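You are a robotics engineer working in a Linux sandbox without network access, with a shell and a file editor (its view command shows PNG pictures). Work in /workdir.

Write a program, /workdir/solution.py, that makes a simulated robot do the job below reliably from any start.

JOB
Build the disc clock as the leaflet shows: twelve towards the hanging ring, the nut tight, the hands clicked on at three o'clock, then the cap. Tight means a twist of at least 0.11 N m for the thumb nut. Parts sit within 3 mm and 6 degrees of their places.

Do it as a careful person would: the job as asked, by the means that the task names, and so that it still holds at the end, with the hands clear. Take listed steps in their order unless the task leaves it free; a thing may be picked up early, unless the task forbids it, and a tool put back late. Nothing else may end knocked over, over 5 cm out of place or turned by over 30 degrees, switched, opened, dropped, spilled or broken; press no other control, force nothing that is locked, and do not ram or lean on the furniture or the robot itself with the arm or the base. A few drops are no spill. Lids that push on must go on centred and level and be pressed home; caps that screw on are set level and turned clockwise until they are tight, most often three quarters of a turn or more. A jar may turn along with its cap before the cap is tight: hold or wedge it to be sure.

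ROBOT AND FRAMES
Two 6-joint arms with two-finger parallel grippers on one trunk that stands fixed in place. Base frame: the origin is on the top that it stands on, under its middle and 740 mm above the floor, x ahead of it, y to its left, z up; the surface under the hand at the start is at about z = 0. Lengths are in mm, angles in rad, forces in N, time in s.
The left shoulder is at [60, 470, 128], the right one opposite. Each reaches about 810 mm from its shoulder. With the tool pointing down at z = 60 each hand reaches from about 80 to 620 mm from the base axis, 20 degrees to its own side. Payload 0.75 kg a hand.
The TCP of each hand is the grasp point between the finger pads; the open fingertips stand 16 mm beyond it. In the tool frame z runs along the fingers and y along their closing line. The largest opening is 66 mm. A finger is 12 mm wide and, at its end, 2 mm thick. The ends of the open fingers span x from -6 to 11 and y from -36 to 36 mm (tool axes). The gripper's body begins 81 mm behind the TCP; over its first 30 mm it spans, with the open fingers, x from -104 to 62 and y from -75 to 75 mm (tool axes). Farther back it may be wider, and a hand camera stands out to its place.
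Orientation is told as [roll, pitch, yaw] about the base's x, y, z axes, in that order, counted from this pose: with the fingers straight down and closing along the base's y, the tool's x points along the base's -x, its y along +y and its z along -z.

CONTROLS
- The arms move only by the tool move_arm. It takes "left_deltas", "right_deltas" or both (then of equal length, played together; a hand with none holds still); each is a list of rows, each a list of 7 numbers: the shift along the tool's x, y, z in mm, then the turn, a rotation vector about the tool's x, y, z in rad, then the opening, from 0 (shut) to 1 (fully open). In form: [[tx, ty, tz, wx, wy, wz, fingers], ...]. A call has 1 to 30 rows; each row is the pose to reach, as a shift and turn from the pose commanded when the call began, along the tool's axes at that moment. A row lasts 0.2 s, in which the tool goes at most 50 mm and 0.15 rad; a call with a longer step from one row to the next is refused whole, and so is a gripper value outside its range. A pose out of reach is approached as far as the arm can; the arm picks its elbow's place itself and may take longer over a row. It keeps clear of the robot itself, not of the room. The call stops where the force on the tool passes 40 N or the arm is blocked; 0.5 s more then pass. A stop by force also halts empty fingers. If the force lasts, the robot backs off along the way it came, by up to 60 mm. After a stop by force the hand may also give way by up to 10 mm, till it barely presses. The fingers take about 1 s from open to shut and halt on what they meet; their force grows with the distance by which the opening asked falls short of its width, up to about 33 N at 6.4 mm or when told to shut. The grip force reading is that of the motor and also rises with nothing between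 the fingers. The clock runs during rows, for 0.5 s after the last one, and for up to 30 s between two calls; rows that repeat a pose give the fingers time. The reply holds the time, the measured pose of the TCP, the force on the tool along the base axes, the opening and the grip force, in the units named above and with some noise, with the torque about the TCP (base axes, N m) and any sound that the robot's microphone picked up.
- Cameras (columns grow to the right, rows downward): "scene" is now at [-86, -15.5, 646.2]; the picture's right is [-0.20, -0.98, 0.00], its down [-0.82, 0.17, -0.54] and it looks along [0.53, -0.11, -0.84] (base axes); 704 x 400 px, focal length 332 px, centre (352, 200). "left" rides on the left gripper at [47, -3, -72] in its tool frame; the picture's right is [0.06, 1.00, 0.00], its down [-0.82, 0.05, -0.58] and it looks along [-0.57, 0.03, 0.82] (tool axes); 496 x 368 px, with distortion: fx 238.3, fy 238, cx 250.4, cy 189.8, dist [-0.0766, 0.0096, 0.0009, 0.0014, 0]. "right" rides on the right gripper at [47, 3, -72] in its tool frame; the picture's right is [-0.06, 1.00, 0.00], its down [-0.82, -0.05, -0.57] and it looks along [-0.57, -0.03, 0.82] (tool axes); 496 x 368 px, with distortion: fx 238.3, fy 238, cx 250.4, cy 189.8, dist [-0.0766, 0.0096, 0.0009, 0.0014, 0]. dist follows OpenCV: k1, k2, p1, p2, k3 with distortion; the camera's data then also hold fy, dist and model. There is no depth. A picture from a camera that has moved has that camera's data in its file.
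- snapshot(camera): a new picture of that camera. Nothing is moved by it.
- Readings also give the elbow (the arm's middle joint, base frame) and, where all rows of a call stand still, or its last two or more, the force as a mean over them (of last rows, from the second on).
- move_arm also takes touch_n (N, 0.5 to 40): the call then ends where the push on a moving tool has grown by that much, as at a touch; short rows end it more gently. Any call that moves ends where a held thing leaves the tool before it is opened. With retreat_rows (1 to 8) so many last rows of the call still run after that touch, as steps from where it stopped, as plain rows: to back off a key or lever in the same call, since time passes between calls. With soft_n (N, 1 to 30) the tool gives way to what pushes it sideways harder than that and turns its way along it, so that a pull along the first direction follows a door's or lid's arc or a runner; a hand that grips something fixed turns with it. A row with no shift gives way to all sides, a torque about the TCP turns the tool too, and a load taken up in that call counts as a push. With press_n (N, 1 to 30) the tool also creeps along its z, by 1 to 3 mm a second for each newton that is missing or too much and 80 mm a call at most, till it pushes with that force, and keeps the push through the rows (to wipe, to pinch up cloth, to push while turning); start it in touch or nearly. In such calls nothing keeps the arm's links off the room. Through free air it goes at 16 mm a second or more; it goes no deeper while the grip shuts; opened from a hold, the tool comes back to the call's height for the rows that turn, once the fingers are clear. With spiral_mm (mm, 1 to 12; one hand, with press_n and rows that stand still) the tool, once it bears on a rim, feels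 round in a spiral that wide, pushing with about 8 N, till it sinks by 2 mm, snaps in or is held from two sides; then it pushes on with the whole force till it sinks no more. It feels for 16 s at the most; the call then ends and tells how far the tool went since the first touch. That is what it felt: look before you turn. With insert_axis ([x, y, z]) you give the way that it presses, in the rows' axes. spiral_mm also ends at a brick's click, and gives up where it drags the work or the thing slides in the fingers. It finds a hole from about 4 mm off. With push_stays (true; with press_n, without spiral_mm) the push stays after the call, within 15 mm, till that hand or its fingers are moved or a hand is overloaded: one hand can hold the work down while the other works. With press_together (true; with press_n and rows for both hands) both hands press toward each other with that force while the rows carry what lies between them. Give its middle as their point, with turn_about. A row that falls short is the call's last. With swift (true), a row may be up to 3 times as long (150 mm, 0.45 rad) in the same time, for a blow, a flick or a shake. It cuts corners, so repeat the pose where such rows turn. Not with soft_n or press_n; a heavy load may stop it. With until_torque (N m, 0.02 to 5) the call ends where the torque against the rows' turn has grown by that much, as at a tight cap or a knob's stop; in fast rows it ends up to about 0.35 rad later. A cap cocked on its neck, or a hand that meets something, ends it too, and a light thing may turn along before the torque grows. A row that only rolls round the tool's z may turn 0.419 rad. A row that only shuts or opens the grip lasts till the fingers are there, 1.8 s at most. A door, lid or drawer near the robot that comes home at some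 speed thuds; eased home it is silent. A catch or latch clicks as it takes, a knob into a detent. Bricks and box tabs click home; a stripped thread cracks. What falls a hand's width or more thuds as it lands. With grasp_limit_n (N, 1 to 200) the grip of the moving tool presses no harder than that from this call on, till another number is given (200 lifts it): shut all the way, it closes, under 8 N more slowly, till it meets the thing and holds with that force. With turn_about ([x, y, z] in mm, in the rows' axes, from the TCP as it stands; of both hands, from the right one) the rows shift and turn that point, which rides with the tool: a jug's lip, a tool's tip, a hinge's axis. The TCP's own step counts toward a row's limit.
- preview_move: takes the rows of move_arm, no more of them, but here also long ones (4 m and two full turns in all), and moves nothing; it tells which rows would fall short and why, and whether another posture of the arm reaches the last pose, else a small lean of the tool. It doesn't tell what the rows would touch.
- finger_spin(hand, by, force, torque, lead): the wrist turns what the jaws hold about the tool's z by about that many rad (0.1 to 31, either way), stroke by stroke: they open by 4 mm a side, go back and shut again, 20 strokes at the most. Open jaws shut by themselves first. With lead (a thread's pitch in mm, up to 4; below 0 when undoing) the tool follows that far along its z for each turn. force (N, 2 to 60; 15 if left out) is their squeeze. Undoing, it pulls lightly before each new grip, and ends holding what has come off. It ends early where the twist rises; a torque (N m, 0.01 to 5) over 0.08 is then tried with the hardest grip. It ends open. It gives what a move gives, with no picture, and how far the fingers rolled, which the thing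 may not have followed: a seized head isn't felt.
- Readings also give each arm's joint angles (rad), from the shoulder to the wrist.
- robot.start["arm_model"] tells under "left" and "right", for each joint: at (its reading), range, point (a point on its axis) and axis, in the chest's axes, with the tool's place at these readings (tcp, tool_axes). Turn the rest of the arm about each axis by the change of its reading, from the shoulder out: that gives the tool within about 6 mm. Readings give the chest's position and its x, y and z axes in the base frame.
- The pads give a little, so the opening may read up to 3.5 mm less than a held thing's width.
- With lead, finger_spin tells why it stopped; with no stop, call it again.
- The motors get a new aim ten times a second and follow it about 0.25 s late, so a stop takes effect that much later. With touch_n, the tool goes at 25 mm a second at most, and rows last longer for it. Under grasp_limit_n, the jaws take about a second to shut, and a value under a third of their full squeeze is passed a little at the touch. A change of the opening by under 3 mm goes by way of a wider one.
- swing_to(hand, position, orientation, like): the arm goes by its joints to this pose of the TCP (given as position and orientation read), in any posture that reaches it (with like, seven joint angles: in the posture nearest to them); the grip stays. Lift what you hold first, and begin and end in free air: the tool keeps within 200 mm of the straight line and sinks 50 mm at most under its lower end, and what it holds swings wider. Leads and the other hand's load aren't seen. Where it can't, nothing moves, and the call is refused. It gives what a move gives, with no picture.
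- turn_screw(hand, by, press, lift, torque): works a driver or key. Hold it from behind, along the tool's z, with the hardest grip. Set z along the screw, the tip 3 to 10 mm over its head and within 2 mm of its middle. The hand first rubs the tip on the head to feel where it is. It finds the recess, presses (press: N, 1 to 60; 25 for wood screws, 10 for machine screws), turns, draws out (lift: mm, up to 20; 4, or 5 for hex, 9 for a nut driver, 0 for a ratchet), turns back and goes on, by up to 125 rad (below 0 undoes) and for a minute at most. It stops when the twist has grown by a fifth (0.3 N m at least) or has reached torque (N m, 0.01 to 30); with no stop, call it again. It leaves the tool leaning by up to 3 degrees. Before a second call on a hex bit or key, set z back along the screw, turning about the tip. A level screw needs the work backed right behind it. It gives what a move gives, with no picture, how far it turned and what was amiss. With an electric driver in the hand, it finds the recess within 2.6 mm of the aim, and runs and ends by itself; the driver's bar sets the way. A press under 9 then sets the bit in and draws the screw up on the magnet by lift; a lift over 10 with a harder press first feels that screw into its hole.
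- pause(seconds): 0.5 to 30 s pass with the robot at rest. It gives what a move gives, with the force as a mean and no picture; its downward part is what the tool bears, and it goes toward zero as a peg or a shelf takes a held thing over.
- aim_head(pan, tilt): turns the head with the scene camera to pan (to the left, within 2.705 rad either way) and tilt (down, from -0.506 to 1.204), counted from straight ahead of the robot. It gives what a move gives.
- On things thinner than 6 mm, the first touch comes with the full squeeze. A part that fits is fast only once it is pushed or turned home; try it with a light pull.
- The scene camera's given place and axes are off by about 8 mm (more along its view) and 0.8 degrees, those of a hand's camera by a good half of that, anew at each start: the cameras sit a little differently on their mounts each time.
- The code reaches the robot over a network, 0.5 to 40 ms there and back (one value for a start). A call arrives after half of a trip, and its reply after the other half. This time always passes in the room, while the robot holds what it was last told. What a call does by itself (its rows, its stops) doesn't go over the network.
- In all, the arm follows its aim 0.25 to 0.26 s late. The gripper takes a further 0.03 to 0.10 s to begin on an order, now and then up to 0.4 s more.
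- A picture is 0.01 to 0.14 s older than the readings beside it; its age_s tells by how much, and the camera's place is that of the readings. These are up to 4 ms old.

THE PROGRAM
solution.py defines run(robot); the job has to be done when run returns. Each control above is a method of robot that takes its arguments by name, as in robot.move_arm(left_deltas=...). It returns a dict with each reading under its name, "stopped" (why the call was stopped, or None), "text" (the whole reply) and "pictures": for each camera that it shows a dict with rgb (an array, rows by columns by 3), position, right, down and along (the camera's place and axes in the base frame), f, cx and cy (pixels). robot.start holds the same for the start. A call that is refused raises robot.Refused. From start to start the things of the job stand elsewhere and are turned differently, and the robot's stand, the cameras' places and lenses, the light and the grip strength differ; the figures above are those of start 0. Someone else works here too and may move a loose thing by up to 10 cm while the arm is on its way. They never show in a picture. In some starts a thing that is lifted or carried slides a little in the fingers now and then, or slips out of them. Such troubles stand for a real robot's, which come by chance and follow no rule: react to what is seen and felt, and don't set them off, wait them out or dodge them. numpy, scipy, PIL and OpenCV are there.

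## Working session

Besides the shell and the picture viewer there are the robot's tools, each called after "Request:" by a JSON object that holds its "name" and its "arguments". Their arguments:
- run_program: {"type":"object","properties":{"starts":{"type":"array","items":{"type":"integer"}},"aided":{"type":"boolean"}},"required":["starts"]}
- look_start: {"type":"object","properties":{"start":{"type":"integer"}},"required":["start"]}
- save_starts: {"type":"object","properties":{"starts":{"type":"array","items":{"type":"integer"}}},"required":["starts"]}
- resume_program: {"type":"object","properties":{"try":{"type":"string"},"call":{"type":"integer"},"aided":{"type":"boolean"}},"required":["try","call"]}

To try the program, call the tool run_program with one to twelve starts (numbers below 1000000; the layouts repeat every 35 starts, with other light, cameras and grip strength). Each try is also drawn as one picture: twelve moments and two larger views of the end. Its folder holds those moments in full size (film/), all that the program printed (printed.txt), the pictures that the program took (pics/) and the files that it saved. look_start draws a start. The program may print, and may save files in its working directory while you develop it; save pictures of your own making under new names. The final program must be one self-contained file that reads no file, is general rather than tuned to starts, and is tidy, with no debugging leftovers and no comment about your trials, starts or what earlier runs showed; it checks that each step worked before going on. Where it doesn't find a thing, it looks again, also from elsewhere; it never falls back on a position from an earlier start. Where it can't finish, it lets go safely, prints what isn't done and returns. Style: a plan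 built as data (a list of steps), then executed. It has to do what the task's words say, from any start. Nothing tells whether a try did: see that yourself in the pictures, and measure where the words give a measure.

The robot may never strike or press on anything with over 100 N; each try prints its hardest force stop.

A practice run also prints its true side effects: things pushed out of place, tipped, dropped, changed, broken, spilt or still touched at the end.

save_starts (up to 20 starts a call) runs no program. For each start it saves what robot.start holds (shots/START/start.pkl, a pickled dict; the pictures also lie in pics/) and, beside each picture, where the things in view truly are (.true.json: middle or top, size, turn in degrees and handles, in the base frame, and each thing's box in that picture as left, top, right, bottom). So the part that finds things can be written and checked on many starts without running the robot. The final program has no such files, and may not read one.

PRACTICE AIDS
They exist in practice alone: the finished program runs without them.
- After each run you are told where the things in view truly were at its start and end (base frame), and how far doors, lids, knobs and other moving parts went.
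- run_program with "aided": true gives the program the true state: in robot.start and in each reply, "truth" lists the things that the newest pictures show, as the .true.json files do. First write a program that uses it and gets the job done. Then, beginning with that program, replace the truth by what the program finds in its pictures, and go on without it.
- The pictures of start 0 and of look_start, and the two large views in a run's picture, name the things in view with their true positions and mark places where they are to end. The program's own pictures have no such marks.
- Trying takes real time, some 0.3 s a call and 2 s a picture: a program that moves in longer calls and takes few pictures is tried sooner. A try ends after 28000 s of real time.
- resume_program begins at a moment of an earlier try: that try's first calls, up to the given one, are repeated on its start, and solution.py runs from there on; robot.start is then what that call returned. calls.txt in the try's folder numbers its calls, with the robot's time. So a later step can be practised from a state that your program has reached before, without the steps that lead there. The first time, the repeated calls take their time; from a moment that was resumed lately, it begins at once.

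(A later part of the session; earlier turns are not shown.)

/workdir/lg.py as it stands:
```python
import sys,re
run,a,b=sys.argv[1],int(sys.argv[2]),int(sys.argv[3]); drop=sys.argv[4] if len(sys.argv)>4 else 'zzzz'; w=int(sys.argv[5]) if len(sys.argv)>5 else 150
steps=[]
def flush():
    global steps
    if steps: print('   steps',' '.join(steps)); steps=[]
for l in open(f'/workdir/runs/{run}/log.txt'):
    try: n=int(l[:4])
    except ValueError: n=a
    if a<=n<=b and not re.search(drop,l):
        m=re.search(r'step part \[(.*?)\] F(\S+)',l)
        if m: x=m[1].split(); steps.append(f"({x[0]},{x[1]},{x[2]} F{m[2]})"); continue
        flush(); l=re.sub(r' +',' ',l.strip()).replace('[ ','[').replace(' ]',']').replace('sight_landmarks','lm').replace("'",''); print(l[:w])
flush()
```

Request:
{"name": "run_program", "arguments": {"starts": [176,183,186,180,177,184,187,188,189], "aided": true}}

```text
start 176: the program ran to its end; ended at 1645 s after 793 calls; force stops 0; side effects: none; picture: runs/050_start176/film.png
truly, at the start (base frame, mm): clock plaque middle [161.0, 51.0, 10.0], turned -179.0 degrees; rubber spacer middle [81.0, -215.0, 10.0], turned -131.0 degrees; painted dial middle [174.0, 235.0, 35.0], turned -80.0 degrees; brass washer middle [273.0, -260.0, 18.0], turned -90.0 degrees; clock movement middle [386.0, -234.0, 31.0], turned -112.0 degrees; thumb nut middle [191.0, -286.0, 14.0], turned 46.0 degrees; hour hand middle [138.0, -194.0, 21.0], turned -90.0 degrees; minute hand middle [147.0, -125.0, 21.0], turned -90.0 degrees; centre cap middle [282.0, -167.0, 15.0], turned 162.0 degrees; clock leaflet middle [433.0, 48.0, 133.0], turned -92.0 degrees; clock parts board middle [198.0, -185.0, 12.0], turned -90.0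 degrees; dial rest middle [174.0, 235.0, 18.0], turned -105.0 degrees
truly, at the end (base frame, mm): clock plaque middle [187.0, 16.0, 10.0], turned -180.0 degrees; painted dial middle [187.0, 25.0, 42.0], turned 176.0 degrees; brass washer middle [186.0, 25.0, 39.0], turned -40.0 degrees; clock movement middle [187.0, 25.0, 43.0], turned 90.0 degrees; thumb nut middle [187.0, 25.0, 44.0], turned -138.0 degrees; hour hand middle [159.0, -193.0, 13.0], turned -7.0 degrees; minute hand middle [147.0, -124.0, 21.0], turned -90.0 degrees; centre cap middle [282.0, -166.0, 15.0], turned 162.0 degrees; clock parts board middle [199.0, -184.0, 12.0], turned -90.0 degrees; dial rest middle [174.0, 237.0, 18.0], turned -105.0 degrees; clock leaflet middle [433.0, 48.0, 133.0], turned -92.0 degrees
askew True
FAIL Trouble('the hour hand is no longer where it was seen') 0@0 1@4 2@11 3@11 4@22 5@22 6@91 7@160 8@205 9@218 10@270 11@322 12@324 13@451 14@705 793
['37:the movement does not sit straight in the fingers', '103:the spacer does not sit straight in the fingers', '565:the dial does not come to lie flat and straight', '721:the right arm was stopped (stopped in row 13 (right hand): the held thing left the tool; the commanded pose is now the measured one)', '741:the fingers did not get hold of the hour hand', '759:the fingers did not get hold of the hour hand', '771:the hour hand is no longer where it was seen', '782:the hour hand is no longer where it was seen', '793:the hour hand is no longer where it was seen'] real 2243 cpu 118

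start 183: the program ran to its end; ended at 2049 s after 1105 calls; force stops 0; side effects: none; picture: runs/050_start183/film.png
truly, at the start (base frame, mm): clock plaque middle [181.0, 34.0, 10.0], turned -84.0 degrees; rubber spacer middle [367.0, -266.0, 5.0], turned 79.0 degrees; painted dial middle [139.0, 235.0, 35.0], turned -38.0 degrees; brass washer middle [273.0, -260.0, 18.0], turned -90.0 degrees; clock movement middle [281.0, -113.0, 40.0], turned -108.0 degrees; thumb nut middle [188.0, -267.0, 14.0], turned 28.0 degrees; hour hand middle [138.0, -194.0, 21.0], turned -90.0 degrees; minute hand middle [147.0, -125.0, 21.0], turned -90.0 degrees; centre cap middle [203.0, -161.0, 15.0], turned -122.0 degrees; clock leaflet middle [438.0, 40.0, 133.0], turned -90.0 degrees; clock parts board middle [198.0, -185.0, 12.0], turned -90.0 degrees; dial rest middle [139.0, 235.0, 18.0], turned -63.0 degrees
truly, at the end (base frame, mm): clock plaque middle [188.0, -20.0, 10.0], turned -98.0 degrees; painted dial middle [180.0, -19.0, 42.0], turned -103.0 degrees; brass washer middle [180.0, -19.0, 39.0], turned -29.0 degrees; clock movement middle [179.0, -19.0, 43.0], turned -98.0 degrees; thumb nut middle [179.0, -19.0, 44.0], turned -104.0 degrees; hour hand middle [177.0, -33.0, 55.0], turned -100.0 degrees; minute hand middle [203.0, -23.0, 64.0], turned -101.0 degrees; centre cap middle [179.0, -19.0, 75.0], turned -179.0 degrees; clock parts board middle [196.0, -206.0, 12.0], turned -92.0 degrees; dial rest middle [139.0, 235.0, 18.0], turned -63.0 degrees; clock leaflet middle [438.0, 40.0, 133.0], turned -90.0 degrees; brush box middle [270.0, -723.0, 10.0], turned 1.0 degrees
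askew True
OK 0@0 1@4 2@12 3@12 4@23 5@23 6@63 7@108 8@151 9@153 10@205 11@248 12@250 13@384 14@961 15@998 16@1057 17@1104 end@1105 [] snaps 6 pops 2
['492:the dial does not come to lie flat and straight', '686:the dial does not come to lie flat and straight', '763:the fingers did not get hold of the nut'] real 2875 cpu 41

start 186: the program ran to its end; ended at 630 s after 295 calls; force stops 0; side effects: none; picture: runs/050_start186/film.png
truly, at the start (base frame, mm): clock plaque middle [228.0, 39.0, 10.0], turned -166.0 degrees; rubber spacer middle [325.0, -188.0, 5.0], turned 176.0 degrees; painted dial middle [180.0, 242.0, 35.0], turned -58.0 degrees; brass washer middle [273.0, -260.0, 18.0], turned -90.0 degrees; clock movement middle [91.0, -299.0, 38.0], turned -54.0 degrees; thumb nut middle [192.0, -243.0, 14.0], turned -13.0 degrees; hour hand middle [138.0, -194.0, 21.0], turned -90.0 degrees; minute hand middle [147.0, -125.0, 21.0], turned -90.0 degrees; centre cap middle [184.0, -186.0, 15.0], turned 95.0 degrees; clock leaflet middle [444.0, 111.0, 133.0], turned -88.0 degrees; clock parts board middle [198.0, -185.0, 12.0], turned -90.0 degrees; dial rest middle [180.0, 242.0, 18.0], turned -83.0 degrees
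truly, at the end (base frame, mm): clock plaque middle [228.0, 39.0, 10.0], turned -166.0 degrees; rubber spacer middle [325.0, -188.0, 5.0], turned 176.0 degrees; painted dial middle [180.0, 242.0, 35.0], turned -58.0 degrees; brass washer middle [273.0, -260.0, 18.0], turned -90.0 degrees; clock movement middle [146.0, -242.0, 47.0], turned -16.0 degrees; thumb nut middle [192.0, -243.0, 14.0], turned -13.0 degrees; hour hand middle [134.0, -196.0, 25.0], turned -85.0 degrees; minute hand middle [147.0, -125.0, 21.0], turned -90.0 degrees; centre cap middle [184.0, -186.0, 15.0], turned 95.0 degrees; brush box middle [270.0, -723.0, 10.0], turned 1.0 degrees; dial rest middle [180.0, 242.0, 18.0], turned -83.0 degrees; clock leaflet middle [444.0, 111.0, 133.0], turned -88.0 degrees; clock parts board middle [198.0, -185.0, 12.0], turned -90.0 degrees
askew True
FAIL Trouble('the movement is not to be found') 0@0 1@4 2@12 3@12 4@23 5@23 295
['37:the movement does not sit straight in the fingers', '103:the movement is not to be found', '151:the movement is not to be found', '199:the movement is not to be found', '247:the movement is not to be found', '295:the movement is not to be found'] real 686 cpu 39

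start 180: the program ran to its end; ended at 1021 s after 553 calls; force stops 0; side effects: none; picture: runs/050_start180/film.png
truly, at the start (base frame, mm): clock plaque middle [205.0, 35.0, 10.0], turned 104.0 degrees; rubber spacer middle [318.0, -207.0, 9.0], turned -130.0 degrees; painted dial middle [198.0, 274.0, 35.0], turned -44.0 degrees; brass washer middle [273.0, -260.0, 18.0], turned -90.0 degrees; clock movement middle [405.0, -303.0, 31.0], turned 79.0 degrees; thumb nut middle [200.0, -275.0, 14.0], turned -49.0 degrees; hour hand middle [138.0, -194.0, 21.0], turned -90.0 degrees; minute hand middle [147.0, -125.0, 21.0], turned -90.0 degrees; centre cap middle [276.0, -161.0, 15.0], turned 104.0 degrees; clock leaflet middle [435.0, 105.0, 133.0], turned -90.0 degrees; clock parts board middle [198.0, -185.0, 12.0], turned -90.0 degrees; dial rest middle [198.0, 274.0, 18.0], turned -69.0 degrees
truly, at the end (base frame, mm): clock plaque middle [180.0, 19.0, 10.0], turned 98.0 degrees; rubber spacer middle [189.0, 21.0, 34.0], turned -89.0 degrees; painted dial middle [188.0, 22.0, 42.0], turned 99.0 degrees; clock movement middle [189.0, 21.0, 43.0], turned -173.0 degrees; thumb nut middle [189.0, 21.0, 44.0], turned 53.0 degrees; hour hand middle [187.0, 35.0, 55.0], turned 98.0 degrees; minute hand middle [165.0, 17.0, 64.0], turned 97.0 degrees; centre cap middle [189.0, 21.0, 75.0], turned 172.0 degrees; dial rest middle [198.0, 274.0, 18.0], turned -69.0 degrees; clock parts board middle [198.0, -185.0, 12.0], turned -90.0 degrees; clock leaflet middle [435.0, 105.0, 133.0], turned -90.0 degrees; brush box middle [270.0, -723.0, 10.0], turned 1.0 degrees
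askew False
let fall hour hand @385 u0.94 to [184.0, -9.0, 41.0] t7
let fall minute hand @482 u0.70 to [193.0, -24.0, 46.0] t7
OK 0@0 1@4 2@11 3@11 4@21 5@21 6@54 7@123 8@169 9@171 10@224 11@267 12@269 13@365 14@367 15@463 16@523 17@552 end@553 [] snaps 4 pops 0
['67:the spacer does not sit straight in the fingers', '385:test drop', '406:the right hand cannot reach [203.  21. 103.]', '482:test drop'] real 1453 cpu 60

start 177: the program ran to its end; ended at 827 s after 401 calls; force stops 0; side effects: none; picture: runs/050_start177/film.png
truly, at the start (base frame, mm): clock plaque middle [156.0, 12.0, 10.0], turned -88.0 degrees; rubber spacer middle [61.0, -116.0, 5.0], turned 11.0 degrees; painted dial middle [166.0, 192.0, 35.0], turned -84.0 degrees; brass washer middle [215.0, -315.0, 18.0], turned -91.0 degrees; clock movement middle [221.0, -143.0, 40.0], turned 33.0 degrees; thumb nut middle [125.0, -270.0, 14.0], turned 130.0 degrees; hour hand middle [81.0, -248.0, 21.0], turned -91.0 degrees; minute hand middle [90.0, -179.0, 21.0], turned -91.0 degrees; centre cap middle [127.0, -229.0, 15.0], turned -25.0 degrees; clock parts board middle [141.0, -239.0, 12.0], turned -91.0 degrees; clock leaflet middle [389.0, -34.0, 133.0], turned -89.0 degrees
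truly, at the end (base frame, mm): clock plaque middle [128.0, -18.0, 10.0], turned -111.0 degrees; rubber spacer middle [120.0, -14.0, 34.0], turned -14.0 degrees; painted dial middle [120.0, -15.0, 42.0], turned -110.0 degrees; brass washer middle [120.0, -14.0, 39.0], turned -42.0 degrees; clock movement middle [120.0, -14.0, 43.0], turned -21.0 degrees; thumb nut middle [120.0, -14.0, 44.0], turned -56.0 degrees; hour hand middle [104.0, -92.0, 14.0], turned 125.0 degrees; minute hand middle [90.0, -179.0, 21.0], turned -91.0 degrees; centre cap middle [127.0, -229.0, 15.0], turned -25.0 degrees; clock parts board middle [141.0, -239.0, 12.0], turned -91.0 degrees; clock leaflet middle [389.0, -34.0, 133.0], turned -89.0 degrees; dial rest middle [166.0, 192.0, 18.0], turned -109.0 degrees
askew False
let fall hour hand @367 u0.64 to [104.0, -92.0, 14.0] t42
FAIL Trouble('the hour hand lies where the fingers have no room') 0@0 1@4 2@11 3@11 4@22 5@22 6@67 7@110 8@156 9@158 10@206 11@250 12@252 13@348 14@350 401
['367:test drop', '373:the hour hand lies where the fingers have no room', '380:the hour hand lies where the fingers have no room', '387:the hour hand lies where the fingers have no room', '394:the hour hand lies where the fingers have no room', '401:the hour hand lies where the fingers have no room'] real 1191 cpu 89

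start 184: the program ran to its end; ended at 1693 s after 715 calls; force stops 0; side effects: none; picture: runs/050_start184/film.png
truly, at the start (base frame, mm): clock plaque middle [154.0, 47.0, 10.0], turned 6.0 degrees; rubber spacer middle [135.0, -278.0, 14.0], turned -46.0 degrees; painted dial middle [172.0, 260.0, 35.0], turned -65.0 degrees; brass washer middle [273.0, -260.0, 18.0], turned -90.0 degrees; clock movement middle [380.0, -283.0, 31.0], turned 104.0 degrees; thumb nut middle [230.0, -253.0, 14.0], turned -58.0 degrees; hour hand middle [138.0, -194.0, 21.0], turned -90.0 degrees; minute hand middle [147.0, -125.0, 21.0], turned -90.0 degrees; centre cap middle [276.0, -169.0, 15.0], turned 81.0 degrees; clock leaflet middle [440.0, 4.0, 133.0], turned -89.0 degrees; clock parts board middle [198.0, -185.0, 12.0], turned -90.0 degrees; dial rest middle [172.0, 260.0, 18.0], turned -90.0 degrees
truly, at the end (base frame, mm): clock plaque middle [141.0, 24.0, 10.0], turned 4.0 degrees; rubber spacer middle [141.0, 15.0, 34.0], turned 54.0 degrees; painted dial middle [141.0, 15.0, 42.0], turned 7.0 degrees; clock movement middle [142.0, 15.0, 43.0], turned -176.0 degrees; thumb nut middle [142.0, 15.0, 44.0], turned 175.0 degrees; hour hand middle [156.0, 16.0, 55.0], turned 4.0 degrees; minute hand middle [152.0, -64.0, 16.0], turned 153.0 degrees; clock parts board middle [198.0, -186.0, 12.0], turned -90.0 degrees; dial rest middle [169.0, 258.0, 18.0], turned -90.0 degrees; clock leaflet middle [440.0, 4.0, 133.0], turned -89.0 degrees
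askew False
let fall hour hand @369 u0.79 to [135.0, -37.0, 42.0] t0
let fall minute hand @432 u0.60 to [152.0, -64.0, 16.0] t90
FAIL Trouble('the minute hand is no longer where it was seen') 0@0 1@4 2@12 3@12 4@23 5@23 6@65 7@112 8@156 9@158 10@209 11@252 12@254 13@349 14@351 15@413 715
['369:test drop', '432:test drop', '499:the minute hand is no longer where it was seen', '566:the minute hand is no longer where it was seen', '643:the minute hand is no longer where it was seen', '682:the minute hand is no longer where it was seen', '715:the minute hand is no longer where it was seen'] real 2296 cpu 341

start 187: the program ran to its end; ended at 1486 s after 631 calls; force stops 0; side effects: ck dial is still touched; picture: runs/050_start187/film.png
truly, at the start (base frame, mm): clock plaque middle [216.0, -10.0, 10.0], turned 178.0 degrees; rubber spacer middle [107.0, -352.0, 10.0], turned 0.0 degrees; painted dial middle [152.0, 225.0, 35.0], turned -66.0 degrees; brass washer middle [273.0, -310.0, 18.0], turned -90.0 degrees; clock movement middle [58.0, -190.0, 35.0], turned -153.0 degrees; thumb nut middle [176.0, -273.0, 14.0], turned 125.0 degrees; hour hand middle [138.0, -244.0, 21.0], turned -90.0 degrees; minute hand middle [147.0, -175.0, 21.0], turned -90.0 degrees; centre cap middle [209.0, -221.0, 15.0], turned -103.0 degrees; clock leaflet middle [433.0, 7.0, 133.0], turned -88.0 degrees; clock parts board middle [198.0, -235.0, 12.0], turned -90.0 degrees; dial rest middle [152.0, 225.0, 18.0], turned -91.0 degrees
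truly, at the end (base frame, mm): clock plaque middle [201.0, -26.0, 10.0], turned 167.0 degrees; rubber spacer middle [203.0, -17.0, 34.0], turned -69.0 degrees; painted dial middle [202.0, -18.0, 42.0], turned 166.0 degrees; brass washer middle [203.0, -17.0, 39.0], turned -56.0 degrees; clock movement middle [203.0, -17.0, 43.0], turned 167.0 degrees; thumb nut middle [203.0, -17.0, 44.0], turned -67.0 degrees; hour hand middle [172.0, -102.0, 10.0], turned -161.0 degrees; minute hand middle [147.0, -175.0, 21.0], turned -90.0 degrees; centre cap middle [209.0, -221.0, 15.0], turned -103.0 degrees; clock parts board middle [198.0, -235.0, 12.0], turned -90.0 degrees; clock leaflet middle [433.0, 7.0, 133.0], turned -88.0 degrees; dial rest middle [151.0, 226.0, 18.0], turned -91.0 degrees
askew False
let fall hour hand @410 u0.63 to [177.0, -109.0, 10.0] t37
FAIL Trouble('the hour hand is no longer where it was seen') 0@0 1@4 2@12 3@12 4@23 5@23 6@71 7@140 8@187 9@202 10@250 11@292 12@294 13@391 14@393 631
['84:the spacer does not sit straight in the fingers', '410:test drop', '437:the fingers did not get hold of the hour hand', '481:the fingers did not get hold of the hour hand', '529:the hour hand is no longer where it was seen', '579:the hour hand is no longer where it was seen', '631:the hour hand is no longer where it was seen'] real 2074 cpu 346

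start 188: the program ran to its end; ended at 1251 s after 622 calls; force stops 0; side effects: none; picture: runs/050_start188/film.png
truly, at the start (base frame, mm): clock plaque middle [208.0, 36.0, 10.0], turned -77.0 degrees; rubber spacer middle [226.0, -359.0, 5.0], turned -6.0 degrees; painted dial middle [187.0, 228.0, 35.0], turned -66.0 degrees; brass washer middle [273.0, -260.0, 18.0], turned -90.0 degrees; clock movement middle [43.0, -160.0, 31.0], turned 150.0 degrees; thumb nut middle [156.0, -269.0, 14.0], turned -76.0 degrees; hour hand middle [138.0, -194.0, 21.0], turned -90.0 degrees; minute hand middle [147.0, -125.0, 21.0], turned -90.0 degrees; centre cap middle [232.0, -187.0, 15.0], turned -132.0 degrees; clock leaflet middle [430.0, 88.0, 133.0], turned -87.0 degrees; clock parts board middle [198.0, -185.0, 12.0], turned -90.0 degrees; dial rest middle [187.0, 228.0, 18.0], turned -91.0 degrees
truly, at the end (base frame, mm): clock plaque middle [181.0, 24.0, 10.0], turned -94.0 degrees; rubber spacer middle [172.0, 24.0, 34.0], turned 47.0 degrees; painted dial middle [171.0, 24.0, 42.0], turned -92.0 degrees; brass washer middle [172.0, 24.0, 39.0], turned -70.0 degrees; clock movement middle [172.0, 24.0, 43.0], turned 86.0 degrees; thumb nut middle [172.0, 24.0, 44.0], turned -17.0 degrees; hour hand middle [171.0, 10.0, 55.0], turned -94.0 degrees; minute hand middle [186.0, -166.0, 13.0], turned -131.0 degrees; centre cap middle [219.0, -179.0, 15.0], turned -134.0 degrees; clock parts board middle [190.0, -177.0, 12.0], turned -92.0 degrees; dial rest middle [187.0, 228.0, 18.0], turned -91.0 degrees; clock leaflet middle [430.0, 88.0, 133.0], turned -87.0 degrees
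askew False
let fall hour hand @374 u0.70 to [148.0, -77.0, 13.0] t180
let fall minute hand @516 u0.62 to [165.0, -45.0, 32.0] t38
FAIL Trouble('the fingers did not get hold of the minute hand') 0@0 1@4 2@12 3@12 4@23 5@23 6@67 7@118 8@161 9@168 10@217 11@258 12@260 13@355 14@357 15@497 622
['374:test drop', '388:the fingers did not get hold of the hour hand', '516:test drop', '526:the minute hand is no longer where it was seen', '574:the fingers did not get hold of the minute hand', '590:the fingers did not get hold of the minute hand', '607:the fingers did not get hold of the minute hand', '622:the fingers did not get hold of the minute hand'] real 1711 cpu 140

start 189: the program ran to its end; ended at 831 s after 404 calls; force stops 0; side effects: none; picture: runs/050_start189/film.png
truly, at the start (base frame, mm): clock plaque middle [235.0, 55.0, 10.0], turned 90.0 degrees; rubber spacer middle [365.0, -289.0, 5.0], turned 27.0 degrees; painted dial middle [157.0, 270.0, 35.0], turned -84.0 degrees; brass washer middle [273.0, -238.0, 18.0], turned -85.0 degrees; clock movement middle [270.0, -362.0, 31.0], turned -62.0 degrees; thumb nut middle [213.0, -243.0, 14.0], turned -85.0 degrees; hour hand middle [133.0, -183.0, 21.0], turned -85.0 degrees; minute hand middle [136.0, -113.0, 21.0], turned -85.0 degrees; centre cap middle [201.0, -195.0, 15.0], turned -162.0 degrees; clock leaflet middle [433.0, 20.0, 133.0], turned -90.0 degrees; clock parts board middle [192.0, -169.0, 12.0], turned -85.0 degrees; dial rest middle [157.0, 270.0, 18.0], turned -109.0 degrees
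truly, at the end (base frame, mm): clock plaque middle [216.0, 30.0, 10.0], turned 80.0 degrees; rubber spacer middle [225.0, 28.0, 34.0], turned 117.0 degrees; painted dial middle [225.0, 28.0, 42.0], turned 81.0 degrees; brass washer middle [225.0, 29.0, 39.0], turned -11.0 degrees; clock movement middle [225.0, 29.0, 43.0], turned -10.0 degrees; thumb nut middle [225.0, 29.0, 44.0], turned -73.0 degrees; hour hand middle [212.0, -58.0, 6.0], turned -23.0 degrees; minute hand middle [136.0, -115.0, 21.0], turned -86.0 degrees; centre cap middle [200.0, -197.0, 15.0], turned -162.0 degrees; clock parts board middle [191.0, -170.0, 12.0], turned -86.0 degrees; clock leaflet middle [433.0, 20.0, 133.0], turned -90.0 degrees; dial rest middle [157.0, 270.0, 18.0], turned -109.0 degrees
askew False
let fall hour hand @370 u0.63 to [212.0, -58.0, 6.0] t7
FAIL Trouble('the hour hand lies where the fingers have no room') 0@0 1@4 2@12 3@20 4@30 5@30 6@75 7@120 8@164 9@166 10@216 11@255 12@257 13@350 14@352 404
['370:test drop', '376:the hour hand lies where the fingers have no room', '383:the hour hand lies where the fingers have no room', '390:the hour hand lies where the fingers have no room', '397:the hour hand lies where the fingers have no room', '404:the hour hand lies where the fingers have no room'] real 1212 cpu 90
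```

```bash
cd /workdir; python3 lg.py 050_start186 23 110 'step |push|grip ' 170 | head -120; cat src/g_scout.py
```

```text
23 lm #23 right {plaque: 117} pl [231.3 46.4 0.] y13.4 t0.0 <[225.8 47.7 0.] y-76 t0>
23 ===== 4 find the hanging ring
23 ===== 5 press the movement into the plaque
23 search #4 0.92[92. -292.]
24 travel right [90.6 -299.9 104.2] J5 0.02 err [0. -0.3 -2.8] clr [180. 51. 99. 1165.] w65.9
25 lm #25 right {board: 40, plaque: 43} pl [230.6 45.9 0.] y-76.7 t0.0 <[225.8 47.7 0.] y-76 t0>
25 search #25 0.91[94. -294.]
25 fit #25 [95. -289.7 0.5] y37.1 t1.1 q0.31 m0.23 s1
25 fit #25 [94.3 -294.8 9.2] y37.6 t1.0 q0.31 m0.26 s3
25 fit #25 [94.4 -293.6 8.] y34.1 t9.4 q0.76 m0.53 s7
25 fit #25 [94.5 -292.8 7.9] y33.7 t13.0 q0.75 m0.60 s5
25 fit #25 [94.4 -292.8 7.9] y33.7 t13.1 q0.80 m0.51 s13
25 fit #25 [95. -292.2 7.6] y33.8 t13.4 q0.73 m0.35 s21
25 locate movement [94.5 -292.8 7.9] y33.7 t13.0 <[91. -299. 0.] y-54 t13> probe 1.00
25 pick_up > movement
26 travel right [105. -293.9 56.5] J5 0.38 err [1.3 0.4 -1.2] clr [215. 34. 99. 1110.] w65.9
27 lm #27 right {board: 23} pl [230.6 46.2 0.] y-76.8 t0.0 <[225.8 47.7 0.] y-76 t0>
27 fit #27 [97. -293.5 1.4] y32.6 t1.5 q0.32 m0.22 s4
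27 fit #27 [93.7 -294.7 8.7] y32.9 t2.2 q0.39 m0.28 s4
27 fit #27 [95.1 -294.9 7.9] y33.9 t11.2 q0.56 m0.33 s8
27 fit #27 [94.3 -293.5 7.9] y33.8 t12.8 q0.67 m0.49 s8
27 fit #27 [94. -293.2 8.] y33.8 t12.6 q0.73 m0.54 s9
27 fit #27 [97.7 -291. 9.5] y32.3 t16.6 q0.47 m0.36 s4
27 fit #27 [94. -293.2 7.9] y33.7 t13.0 q0.71 m0.64 s0
27 locate movement [94. -293.2 7.9] y33.7 t13.0 <[91. -299. 0.] y-54 t13> probe 0.96
31 land [-1. 0.1 -0.8] tip [98.9 -293.3 32.2] F-0.4 T0.05 w65.9
34 come_down err [-2.5 1. 0.5] tip [93.4 -291.7 13.9] F-0.8 T-0.03 w65.9
36 go err [-0.6 0.8 3.] part [-133.2 -338. 24.5] F-2.2 T0.01 w54.9
37 check_hold > was [-0.4 0. 21.7] y-179.8 t18.2 truth-in-tool [5.5 -5.2 30.3] <[94. -299. 16.] y-53 t14>
37 fit #37 [0.3 -0.4 21.3] y179.0 t19.4 q0.81 m0.68 s2
37 TROUBLE the movement does not sit straight in the fingers
37 lay_down > movement
38 travel right [94. -293.2 114.] J5 0.27 err [-0. 0. 2.8] clr [190. 56. 99. 1166.] w54.9
39 lm #39 right {board: 52, plaque: 62} pl [230.6 46.4 0.] y-76.8 t0.0 <[225.8 47.7 0.] y-76 t0>
40 travel right [153.8 -233. 61.4] J5 0.07 err [-0.1 -1.5 -2.2] clr [180. 130. 99. 1059.] w54.9
41 lm #41 right {board: 94, plaque: 17} pl [230.7 46.4 0.] y-76.8 t0.0 <[225.8 47.7 0.] y-76 t0>
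44 land [-1.7 -0.9 -1.4] part [-78.4 -280.8 30.7] F-0.7 T0.03 w54.9
46 come_down err [0.7 2.9 9.1] part [-76. -276.3 19.1] F2.9 T0.06 w54.9
48 go err [0.6 0.4 3.3] tip [155.5 -229.2 45.7] F-1.6 T-0.02 w65.9
49 travel right [151.1 -240.6 104.2] J5 0.02 err [0.7 0. 0.9] clr [181. 125. 99. 1089.] w65.9
50 lm #50 right {board: 118, plaque: 69} pl [230.8 46.7 0.] y-76.8 t0.0 <[225.8 47.7 0.] y-76 t0>
50 search #50 0.88[152. -231.]
50 fit #50 [150.3 -241.1 9.] y68.8 t1.5 q0.39 m0.26 s2
50 locate movement None <[146. -242. 9.] y-16 t20>
50 fit #50 [151.5 -237.1 9.4] y69.4 t0.9 q0.32 m0.23 s4
50 locate movement None <[146. -242. 9.] y-16 t20>
51 travel right [146.6 -251.7 140.] J5 0.02 err [0.2 -0.1 2.9] clr [185. 112. 99. 1116.] w65.9
52 lm #52 right {board: 84, plaque: 73} pl [230.8 46.8 0.] y-76.8 t0.0 <[225.8 47.7 0.] y-76 t0>
52 search #52 0.87[152. -228.] 0.58[236. 60.]
53 travel right [146.4 -222.3 104.2] J5 2.05 err [-0.6 -1.2 -2.8] clr [176. 86. 99. 1075.] w65.9
54 lm #54 right {board: 76} pl [230.8 46.9 0.] y-76.8 t0.0 <[225.8 47.7 0.] y-76 t0>
54 search #54 0.87[158. -238.]
54 fit #54 [151.4 -242.7 9.1] y62.3 t1.9 q0.42 m0.25 s8
54 locate movement None <[146. -242. 9.] y-16 t20>
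54 fit #54 [152.2 -236.3 8.8] y72.7 t1.2 q0.27 m0.22 s3
54 locate movement None <[146. -242. 9.] y-16 t20>
55 travel right [233.5 52.4 110.] J5 0.02 err [2.1 0.7 -0.8] clr [140. 430. 99. 814.] w65.9
56 lm #56 right {plaque: 95} pl [230.8 47. 0.] y-76.8 t0.0 <[225.8 47.7 0.] y-76 t0>
56 search #56 0.34[230. 50.]
56 fit #56 [231.3 41.9 19.7] y13.2 t0.2 q0.24 m0.13 s10
56 locate movement None <[146. -242. 9.] y-16 t20>
57 travel right [280. -330. 220.] J5 0.58 err [-2.8 0.2 3.2] clr [334. 140. 99. 1069.] w65.9
58 lm #58 scene {board: 126, plaque: 140} pl [230.6 47. 0.] y-76.8 t0.0 <[225.8 47.7 0.] y-76 t0>
58 search #58 0.78[156. -244.] 0.35[236. 48.] 0.27[332. -172.]
59 travel right [150.6 -238.1 104.2] J5 2.04 err [2.3 0.8 -2.6] clr [191. 76. 99. 1083.] w65.9
60 lm #60 right {board: 72} pl [230.6 47. 0.] y-76.8 t0.0 <[225.8 47.7 0.] y-76 t0>
60 search #60 0.81[158. -242.]
60 fit #60 [153.6 -236.2 8.8] y63.4 t0.9 q0.33 m0.28 s1
60 locate movement None <[146. -242. 9.] y-16 t20>
60 fit #60 [153.7 -235.7 9.] y64.1 t1.1 q0.34 m0.24 s2
60 locate movement None <[146. -242. 9.] y-16 t20>
61 travel right [224.3 28. 140.] J5 0.02 err [2.5 0.1 4.2] clr [125. 403. 99. 846.] w65.9
62 lm #62 right {plaque: 116} pl [230.6 47. 0.] y-76.8 t0.0 <[225.8 47.7 0.] y-76 t0>
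62 search #62 0.46[231. 43.] 0.27[223. 91.] 0.20[255. -1.]
63 travel right [228.1 35.4 110.] J5 0.02 err [-1.5 -0.1 0.3] clr [126. 410. 99. 836.] w65.9
64 lm #64 right {plaque: 103} pl [230.6 47. 0.] y-76.8 t0.0 <[225.8 47.7 0.] y-76 t0>
64 search #64 0.53[229. 45.]
64 fit #64 [227.2 39.4 19.9] y13.0 t1.6 q0.30 m0.24 s3
64 locate movement None <[146. -242. 9.] y-16 t20>
64 fit #64 [227.2 39.4 19.8] y13.0 t1.7 q0.30 m0.24 s3
64 locate movement None <[146. -242. 9.] y-16 t20>
65 travel right [191.2 -203.7 150.] J5 0.01 err [-1.4 -1.2 1.5] clr [175. 172. 99. 1061.] w65.9
66 lm #66 right {board: 111, plaque: 59} pl [230.6 47. 0.] y-76.8 t0.0 <[225.8 47.7 0.] y-76 t0>
66 search #66 0.50[232. 60.] 0.43[160. -208.] 0.39[228. -56.]
67 travel right [226.1 65.4 110.] J5 2.03 err [-0.4 1.8 -5.6] clr [134. 387. 99. 797.] w65.9
68 lm #68 right {board: 22, plaque: 105} pl [230.4 46.5 0.] y-76.8 t0.0 <[225.8 47.7 0.] y-76 t0>
68 search #68 0.45[230. 42.]
68 fit #68 [227.5 54. 19.7] y13.2 t0.7 q0.27 m0.24 s1
68 locate movement None <[146. -242. 9.] y-16 t20>
68 fit #68 [227.5 54.1 19.9] y13.2 t0.6 q0.27 m0.25 s1
68 locate movement None <[146. -242. 9.] y-16 t20>
69 travel right [157.2 -215.5 104.2] J5 0.01 err [1.1 -0.8 -0.8] clr [168. 151. 99. 1065.] w65.9
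70 lm #70 right {board: 108, plaque: 74} pl [230.3 46.4 0.] y-76.8 t0.0 <[225.8 47.7 0.] y-76 t0>
70 search #70 0.53[170. -238.]
70 fit #70 [175.6 -235.9 8.7] y85.8 t2.0 q0.22 m0.13 s5
70 locate movement None <[146. -242. 9.] y-16 t20>
70 fit #70 [167. -205.8 8.8] y87.4 t0.5 q0.18 m0.11 s1
70 locate movement None <[146. -242. 9.] y-16 t20>
71 travel right [225. -63.4 104.2] J5 0.02 err [1.2 -1.4 2.] clr [131. 316. 99. 924.] w65.9
72 lm #72 right {board: 59, plaque: 60} pl [230.3 46.5 0.] y-76.8 t0.0 <[225.8 47.7 0.] y-76 t0>
72 search #72 0.36[234. -54.]
72 fit #72 [246.2 -53.5 0.1] y12.5 t1.8 q0.39 m0.29 s3
72 fit #72 [239.2 -56.7 3.4] y14.8 t7.8 q0.38 m0.28 s3
72 fit #72 [239.7 -56.9 4.1] y14.7 t8.2 q0.38 m0.28 s4
72 fit #72 [241.6 -56.8 5.1] y13.9 t9.2 q0.37 m0.29 s1
72 fit #72 [243.1 -56.9 6.2] y13.6 t10.5 q0.36 m0.28 s1
72 locate movement None <[146. -242. 9.] y-16 t20>
72 fit #72 [241.4 -54.6 -0.] y12.9 t1.7 q0.29 m0.22 s3
72 fit #72 [235.9 -57.7 3.8] y14.0 t6.4 q0.34 m0.27 s1
72 fit #72 [230.9 -59.2 4.5] y14.0 t7.3 q0.33 m0.26 s1
72 fit #72 [235.3 -58.3 5.4] y12.5 t10.9 q0.40 m0.30 s3
72 fit #72 [236.6 -58.4 6.2] y15.5 t12.1 q0.33 m0.26 s2
72 locate movement None <[146. -242. 9.] y-16 t20>
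73 travel right [186.6 -330.6 150.] J5 0.01 err [-0.6 -0. 1.6] clr [274. 65. 99. 1132.] w65.9
74 lm #74 right {board: 87, plaque: 11} pl [230.4 46.5 0.] y-76.8 t0.0 <[225.8 47.7 0.] y-76 t0>
74 search #74 0.39[140. -240.] 0.31[284. -276.] 0.31[276. -8.]
75 travel right [137.4 -247.6 104.2] J5 0.02 err [-1.4 0.7 -1.7] clr [171. 115. 99. 1097.] w65.9
76 lm #76 right {board: 89, plaque: 68} pl [230.4 46.6 0.] y-76.8 t0.0 <[225.8 47.7 0.] y-76 t0>
76 search #76 0.59[158. -214.]
76 fit #76 [151. -227.7 8.7] y74.6 t0.2 q0.25 m0.22 s0


# ---------------------------------------------------------------- looking about

CARRY = 114.0                        # the height of the TCP at which hand and load pass over everything
PARK = {"left": tool_frame((280, 380, 220), 0), "right": tool_frame((280, -330, 220), 0)}
OPEN_SPACE = {"left": (230, 230, CARRY), "right": (230, -210, CARRY)}
PAINTWORK = 0.1                      # what the dial's painting adds to the score of a thing that is not there
HEAD_POSES = [(0.0, 1.12), (-0.45, 1.0), (0.45, 1.0), (0.0, 0.85)]


class Scout:
    """Takes the hands about the table and finds things on it."""

    def __init__(self, robot):
        link = self.link = Link(robot)
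        self.survey = Survey(robot.start)
        self.room = Room(link, self.survey)
        self.arms = {side: Arm(link, self.survey, side) for side in PARK}
        self.ring_votes = np.zeros(4)
        self.first_glance = None
        self.laid = {}               # where parts have just left the hand
        self.last_spots = {}         # where parts were last known to be

    def travel(self, arm, goal):
        """Up, across and down to goal, by the first way that has room enough."""
        start, end, room = arm.tool, arm.reach(goal), self.room
        towards = unit((goal - start)[:3, 3] * [1, 1, 0])
        detour = [arm.frame_at(OPEN_SPACE[arm.side], joints[5]) for joints in (arm.joints, end)]
        arc = [raised(self.survey.tool(arm.side, joints), CARRY) for joints in np.linspace(arm.joints, end, 6)[1:-1]]
        wanted = np.minimum(np.minimum(room.gaps(arm, arm.joints), room.gaps(arm, end)) - 2, 15)
        best = -np.inf, None
        for slant, between in ((0, []), (0, detour), (60, []), (60, detour), (0, arc)):
            rise = [raised(start, min(CARRY, start[2, 3] + 16)), raised(shifted(start, slant * towards), CARRY)]
            postures = [arm.joints]
            try:
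                for corner in rise * int(start[2, 3] < CARRY - 4) + between + [raised(goal, CARRY), goal]:
                    step = difference(self.survey.tool(arm.side, postures[-1]), corner)
                    if length(step[:3]) + 50 * length(step[3:]) > 1:
                        postures += arm.line(corner, 16.0 if corner is goal else 26.0, postures[-1])
                        postures.append(postures[-1])
            except Trouble:
                continue
            spare = min((room.gaps(arm, joints) - wanted).min() for joints in postures)
            if spare > best[0]:
                best = spare, postures
            if spare >= 0:
                break
        if best[1] is None:
            raise Trouble(f"there is no way for the {arm.side} hand to {goal[:3, 3].round()}")
        arm.follow(best[1], hold=3)

    def park(self, arm):
        if apart(arm.tool[:3, 3], PARK[arm.side][:3, 3]) > 20 or arm.tool[2, 3] < 180:
            self.travel(arm, PARK[arm.side])

    def use(self, side):
        """The arm of this side, with the other one out of its way."""
        self.park(self.arms["left" if side == "right" else "right"])
        return self.arms[side]

    def approach(self, arm, spot, height, roll=0.0, back=0.0):
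        """Goes to a comfortable place from which the hand's camera sees spot."""
        def tool(each, more):
            return arm.frame_at(spot * [1, 1, 0] + height * UP, each) @ frame((back + more, 0, 0))

        choices = [(tool(each, more), penalty) for each in np.arange(-2.5, 2.6, 0.25)
                   for more, penalty in ((0, 0), (25, 2), (-25, 3), (-50, 8))]
        self.travel(arm, min(choices, key=lambda choice: self.room.strain(arm, choice[0], roll) + choice[1])[0])

    def view(self, arm, spot, height, roll=0.0, back=0.0):
        self.approach(arm, spot, height, roll, back)
        return self.look(arm)

    def look(self, arm):
        """A picture of the hand's camera, placed by the landmarks."""
        picture = arm.look()
        clear = picture.clear.copy()
        if arm.load:
            picture.hide_body(placed(picture.tool @ arm.held, at_height(circle(arm.load.radius + 2, 24)[0], 0)))
        self.room.hide_work(picture)
        if self.survey.sight_landmarks(picture):
            self.glance()
            self.survey.sight_landmarks(picture)
        picture.clear = clear
        return picture

    def glance(self, pose=HEAD_POSES[0]):
        """A picture of the head camera. Plaque and board are found anew if they are not where they were."""
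        picture = self.room.glance(*pose)
        for arm in self.arms.values():
            picture.hide_body(placed(arm.tool, HAND_POINTS))
        lost = (set(LANDMARKS) - self.survey.known).union(self.survey.sight_landmarks(picture))
        if [name for name in sorted(lost) if self.room.find_landmark(name, picture)]:
            self.survey.sight_landmarks(picture)
        return picture

    def take_bearings(self):
        for arm in self.arms.values():
            arm.opening = FULL_OPENING
            self.travel(arm, PARK[arm.side])
        for pose in HEAD_POSES:
            self.first_glance = self.glance(pose)
            if self.survey.known == set(LANDMARKS) and self.room.leaflet is not None:
                break
        if self.survey.known != set(LANDMARKS):
            raise Trouble("the plaque or the parts board is not to be seen")

    def calibrate(self, side, views):
        """Shows the landmarks to a hand's camera. Each view names one, a height and a roll of the wrist."""
        arm, sightings = self.use(side), 0
        arm.opening = FULL_OPENING
        for name, height, roll in views:
            self.approach(arm, self.survey.place(name)[:3, 3], height, roll, back=35)
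            if side not in self.survey.mounted:
                self.survey.measure_fingers(Picture(side, self.link.snapshot(side), arm.width))
            picture = self.look(arm)
            sightings += name in picture.landmarks
            if "plaque" in picture.landmarks:
                self.ring_votes = np.maximum(self.ring_votes, self.room.ring_scores(picture))
        if side not in self.survey.mounted or sightings < len(views) - 1:
            raise Trouble(f"the {side} hand's camera could not be matched with the table")

    def find_ring(self):
        """Turns the plaque's frame so that its x axis points to the hanging ring."""
        arm = self.use("right")
        for k in range(5):
            second, first = np.sort(self.ring_votes)[-2:]
            if first > max(0.5, second + 0.25):
                self.survey.x[self.survey.index["plaque"][2]] += self.ring_votes.argmax() * np.pi / 2
                return
            if k < 4:
                picture = self.view(arm, placed(turned(self.room.plaque, k * np.pi / 2), RING), CARRY, back=20)
                self.ring_votes[k] = self.room.ring_scores(picture)[k]
        raise Trouble("the hanging ring is not to be seen")

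    def candidates(self, arm, part, allowed):
        """Where the part may be: where it left the hand, then what pictures from more and more places suggest."""
        def search(picture, area, height, count, least):
            found = part.probe.search(picture, area, height, allowed, count=count)
            return [place for score, place in found if score > least]

        def on_table(picture, count, least):
            self.room.hide_leaflet(picture)
            self.room.hide_work(picture)
            return search(picture, TABLE, part.rest or BOARD_TOP / 2, count, least)

        if part in self.laid:
            last = self.laid.pop(part)
            yield last
            yield from on_table(self.view(arm, last[:3, 3], 140, back=20), 2, 0.45)
        if part not in self.last_spots:
            self.last_spots[part] = self.survey.place("board")[:3, 3]
            self.survey.register(self.first_glance)
            yield from on_table(self.first_glance, 1, 0.5)
        self.park(arm)
        yield from on_table(self.glance(), 3, 0.42)
        board, plaque = self.survey.place("board")[:3, 3], self.room.plaque[:3, 3]
        yield from search(self.view(arm, plaque, 140, back=20), (plaque[:2] - 80, plaque[:2] + 80),
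                          self.room.ground(placed(self.room.plaque, RING / 2)), 3, 0.45)
        spots = {"right": [board, board + [0, -130, 0], board + [-120, 0, 0], board + [130, -80, 0]],
                 "left": [plaque + [0, 150, 0], plaque + [120, 250, 0]]}
        for spot in spots[arm.side]:
            yield from on_table(self.view(arm, spot, 150, back=20), 3, 0.35)
        self.park(arm)
        for pose in HEAD_POSES[1:]:
            yield from on_table(self.glance(pose), 3, 0.35)

    def find(self, arm, part):
        """Returns the part's frame and the close picture that shows it. A spot is looked at from two sides at most."""
        def looks(points):
            return sum(apart(points, spot) < 15 for spot in refuted)

        def allowed(points):
            free = self.room.may_lie(points) | (part is DIAL)
            return free & arm.serves(points) & (looks(points) < 2)

        arm.opening, refuted = FULL_OPENING, []
        for rough in self.candidates(arm, part, allowed):
            spot = rough[:3, 3]
            picture = self.view(arm, spot, max(100, self.room.ground(spot) + 90, 60 + 1.3 * part.radius),
                                roll=2.0 * looks(spot), back=part.radius // 30 * 8)
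            (score, near), = part.probe.search(picture, (spot[:2] - 30, spot[:2] + 30), spot[2], allowed)
            for start in [near] * (score > 0.35) + [rough]:
                place = self.locate(part, picture, start, 12)
                if place is not None and (part is not DIAL or part.probe.score(picture, place) > 0.62):
                    self.last_spots[part] = place[:3, 3]
                    return place, picture
            refuted.append(spot)
        raise Trouble(f"the {part.name} is not to be found")

    def locate(self, part, picture, rough, spread, seen=False):
        """The part's frame in a close picture, if it is about at rough, turned by up to spread degrees.

        Each way in which it can lie is tried; if it was seen before, also just as it is in rough.
        """
        turns = np.arange(-spread, spread + 1, 3) * DEG if part.period else [0]
        ray, fits = placed(rough, UP * part.height / 2) - picture.camera[:3, 3], []
        for way in self.room.resting(part, rough) + [rough] * seen:
            way = shifted(way, ray * [1, 1, 0] * (way - rough)[2, 3] / ray[2])
            tilt = 0.02 if lean(way) < 0.1 else 0.04
            fit = part.shape.fit(picture, picture.camera, [turned(way, angle) for angle in turns], (14, 14),
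                                 [2, 2, 1, tilt, tilt, 0.05], tries=2)
            fits.append((fit.merit + 0.04 * (0 < part.rest == way[2, 3]), fit))
        if part is DIAL and max(fit.quality for _, fit in fits) < 0.7:
            slants = [np.r_[0, 0, 15 - rough[2, 3], 0.25 * bearing(angle)] for angle in np.arange(8) * np.pi / 4]
            for slant in slants + [np.eye(6)[2] * (height - rough[2, 3]) for height in (8, 20)]:
                way = nudged(level_frame(rough[:3, 3] + ray * [1, 1, 0] * slant[2] / ray[2], heading(rough)), slant)
                fit = part.shape.fit(picture, picture.camera, [turned(way, angle) for angle in turns], (14, 14),
                                     [4, 4, 6, 0.1, 0.1, 0.08], reaches=(8, 6, 4, 2, 2))
                fits.append((fit.merit, fit))
        fit = max(fits, key=lambda each: each[0])[1]
        colours = part.probe.score(picture, fit.frame)
        return fit.frame if fit.quality > 0.55 and colours > 0 and fit.quality + colours / 2 > 0.8 else None

    def fallen_ways(self, part, picture, hub, yaws):
        """Score and frame of a fallen hand whose hub shows at about this spot, by its ground and its quarter turns."""
        eye, ways = picture.camera[:3, 3], {}
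        for height in (0, BOARD_TOP, part.rest, PLAQUE_TOP, DIAL_FACE):
            ground = eye + (hub - eye) * (height + 6 - eye[2]) / (hub - eye)[2] - 6 * UP
            below, turns = (BOARD_TOP, [0]) if height == part.rest else (height, range(4))
            if below in self.room.ground(ground + at_height(circle(7, 8)[0], 0)):
                ways.update({(height, k): part.fallen.fit(picture, ground, k, yaws) for k in turns})
        return ways

    def find_fallen(self, arm, part):
        """Looks about where a hand of the clock was last. Returns its frame, whichever way it lies, or None."""
        arm.opening, last = FULL_OPENING, self.last_spots[part]
        for k, spot in enumerate([last, *(last + at_height(circle(70, 4)[0], 0))]):
            if not arm.serves(spot):
                continue
            picture, found = self.view(arm, spot, 125, roll=(-1) ** k * min(k, 1.5), back=15), []
            self.room.hide_leaflet(picture)
            for score, rough in part.fallen.hub.search(picture, (spot[:2] - 70, spot[:2] + 70),
                                                       self.room.ground(spot), self.room.may_lie, count=8):
                if score > 0.3:
                    ways = self.fallen_ways(part, picture, rough[:3, 3] + 6 * UP, np.arange(0, 360, 3) * DEG)
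                    found += [(score - PAINTWORK * (height == DIAL_FACE), way) for (height, _), (score, way)
                              in ways.items() if self.room.may_lie(placed(way, UP * part.height / 2))]
            score, rough = max(found, key=lambda way: way[0], default=(0, None))
            place = self.study_fallen(arm, part, rough) if score > 0.6 else None
            if place is not None:
                self.last_spots[part] = place[:3, 3]
                return place
        return None

    def study_fallen(self, arm, part, place):
        """Looks across and along the blade, which together tell how a fallen hand lies. Returns its frame, or None."""
        totals = {}
        for sides in ((-90, 90), (0, 180)):
            hub = placed(place, UP * part.height / 2)
            tools = [raised(level_frame(hub, heading(place)) @ grip(45, side, along=-8), 85) for side in sides]
            self.travel(arm, min(tools, key=lambda tool: self.room.strain(arm, tool)))
            ways = self.fallen_ways(part, self.look(arm), hub, heading(place) + np.arange(-14, 15, 2) * DEG)
            totals = {key: totals.get(key, 0) + score for key, (score, _) in ways.items()}
            score, place = ways.get(max(totals, key=totals.get, default=None), (0, None))
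            if score < 0.5:
                return None
        return place

    def inspect(self, arm, part):
        """Looks at the clock from above. Returns the part's frame if it shows there, and the picture."""
        arm.opening = FULL_OPENING
        picture = self.view(arm, self.room.plaque[:3, 3], CARRY, roll=arm.joints[5], back=15)
        if "plaque" not in picture.landmarks:
            raise Trouble("the plaque does not show under the hand")
        seat = self.room.seat(part)
        guesses = [turned(seat, angle * DEG) for angle in (range(-18, 19, 3) if part.period else [0])]
        if part.radius > 30:
            fit = part.shape.fit(picture, picture.camera, guesses, (7, 7), [2, 2, 1, 0.05, 0.05, 0.05])
        else:
            guesses = [shifted(guess, lift * UP) for guess in guesses
                       for lift in np.arange(0, SPINDLE_TIP + 1 - part.seat, 1.5)]
            fit = part.shape.fit(picture, picture.camera, guesses, (2, 2), [0.7, 0.7, 1.5, 0.03, 0.03, 0.05], tries=3)
        signs = zip([fit.quality, *part.probe.scores(picture, fit.frame)], part.proof)
        return (fit.frame if all(sign > least for sign, least in signs) else None), picture
```

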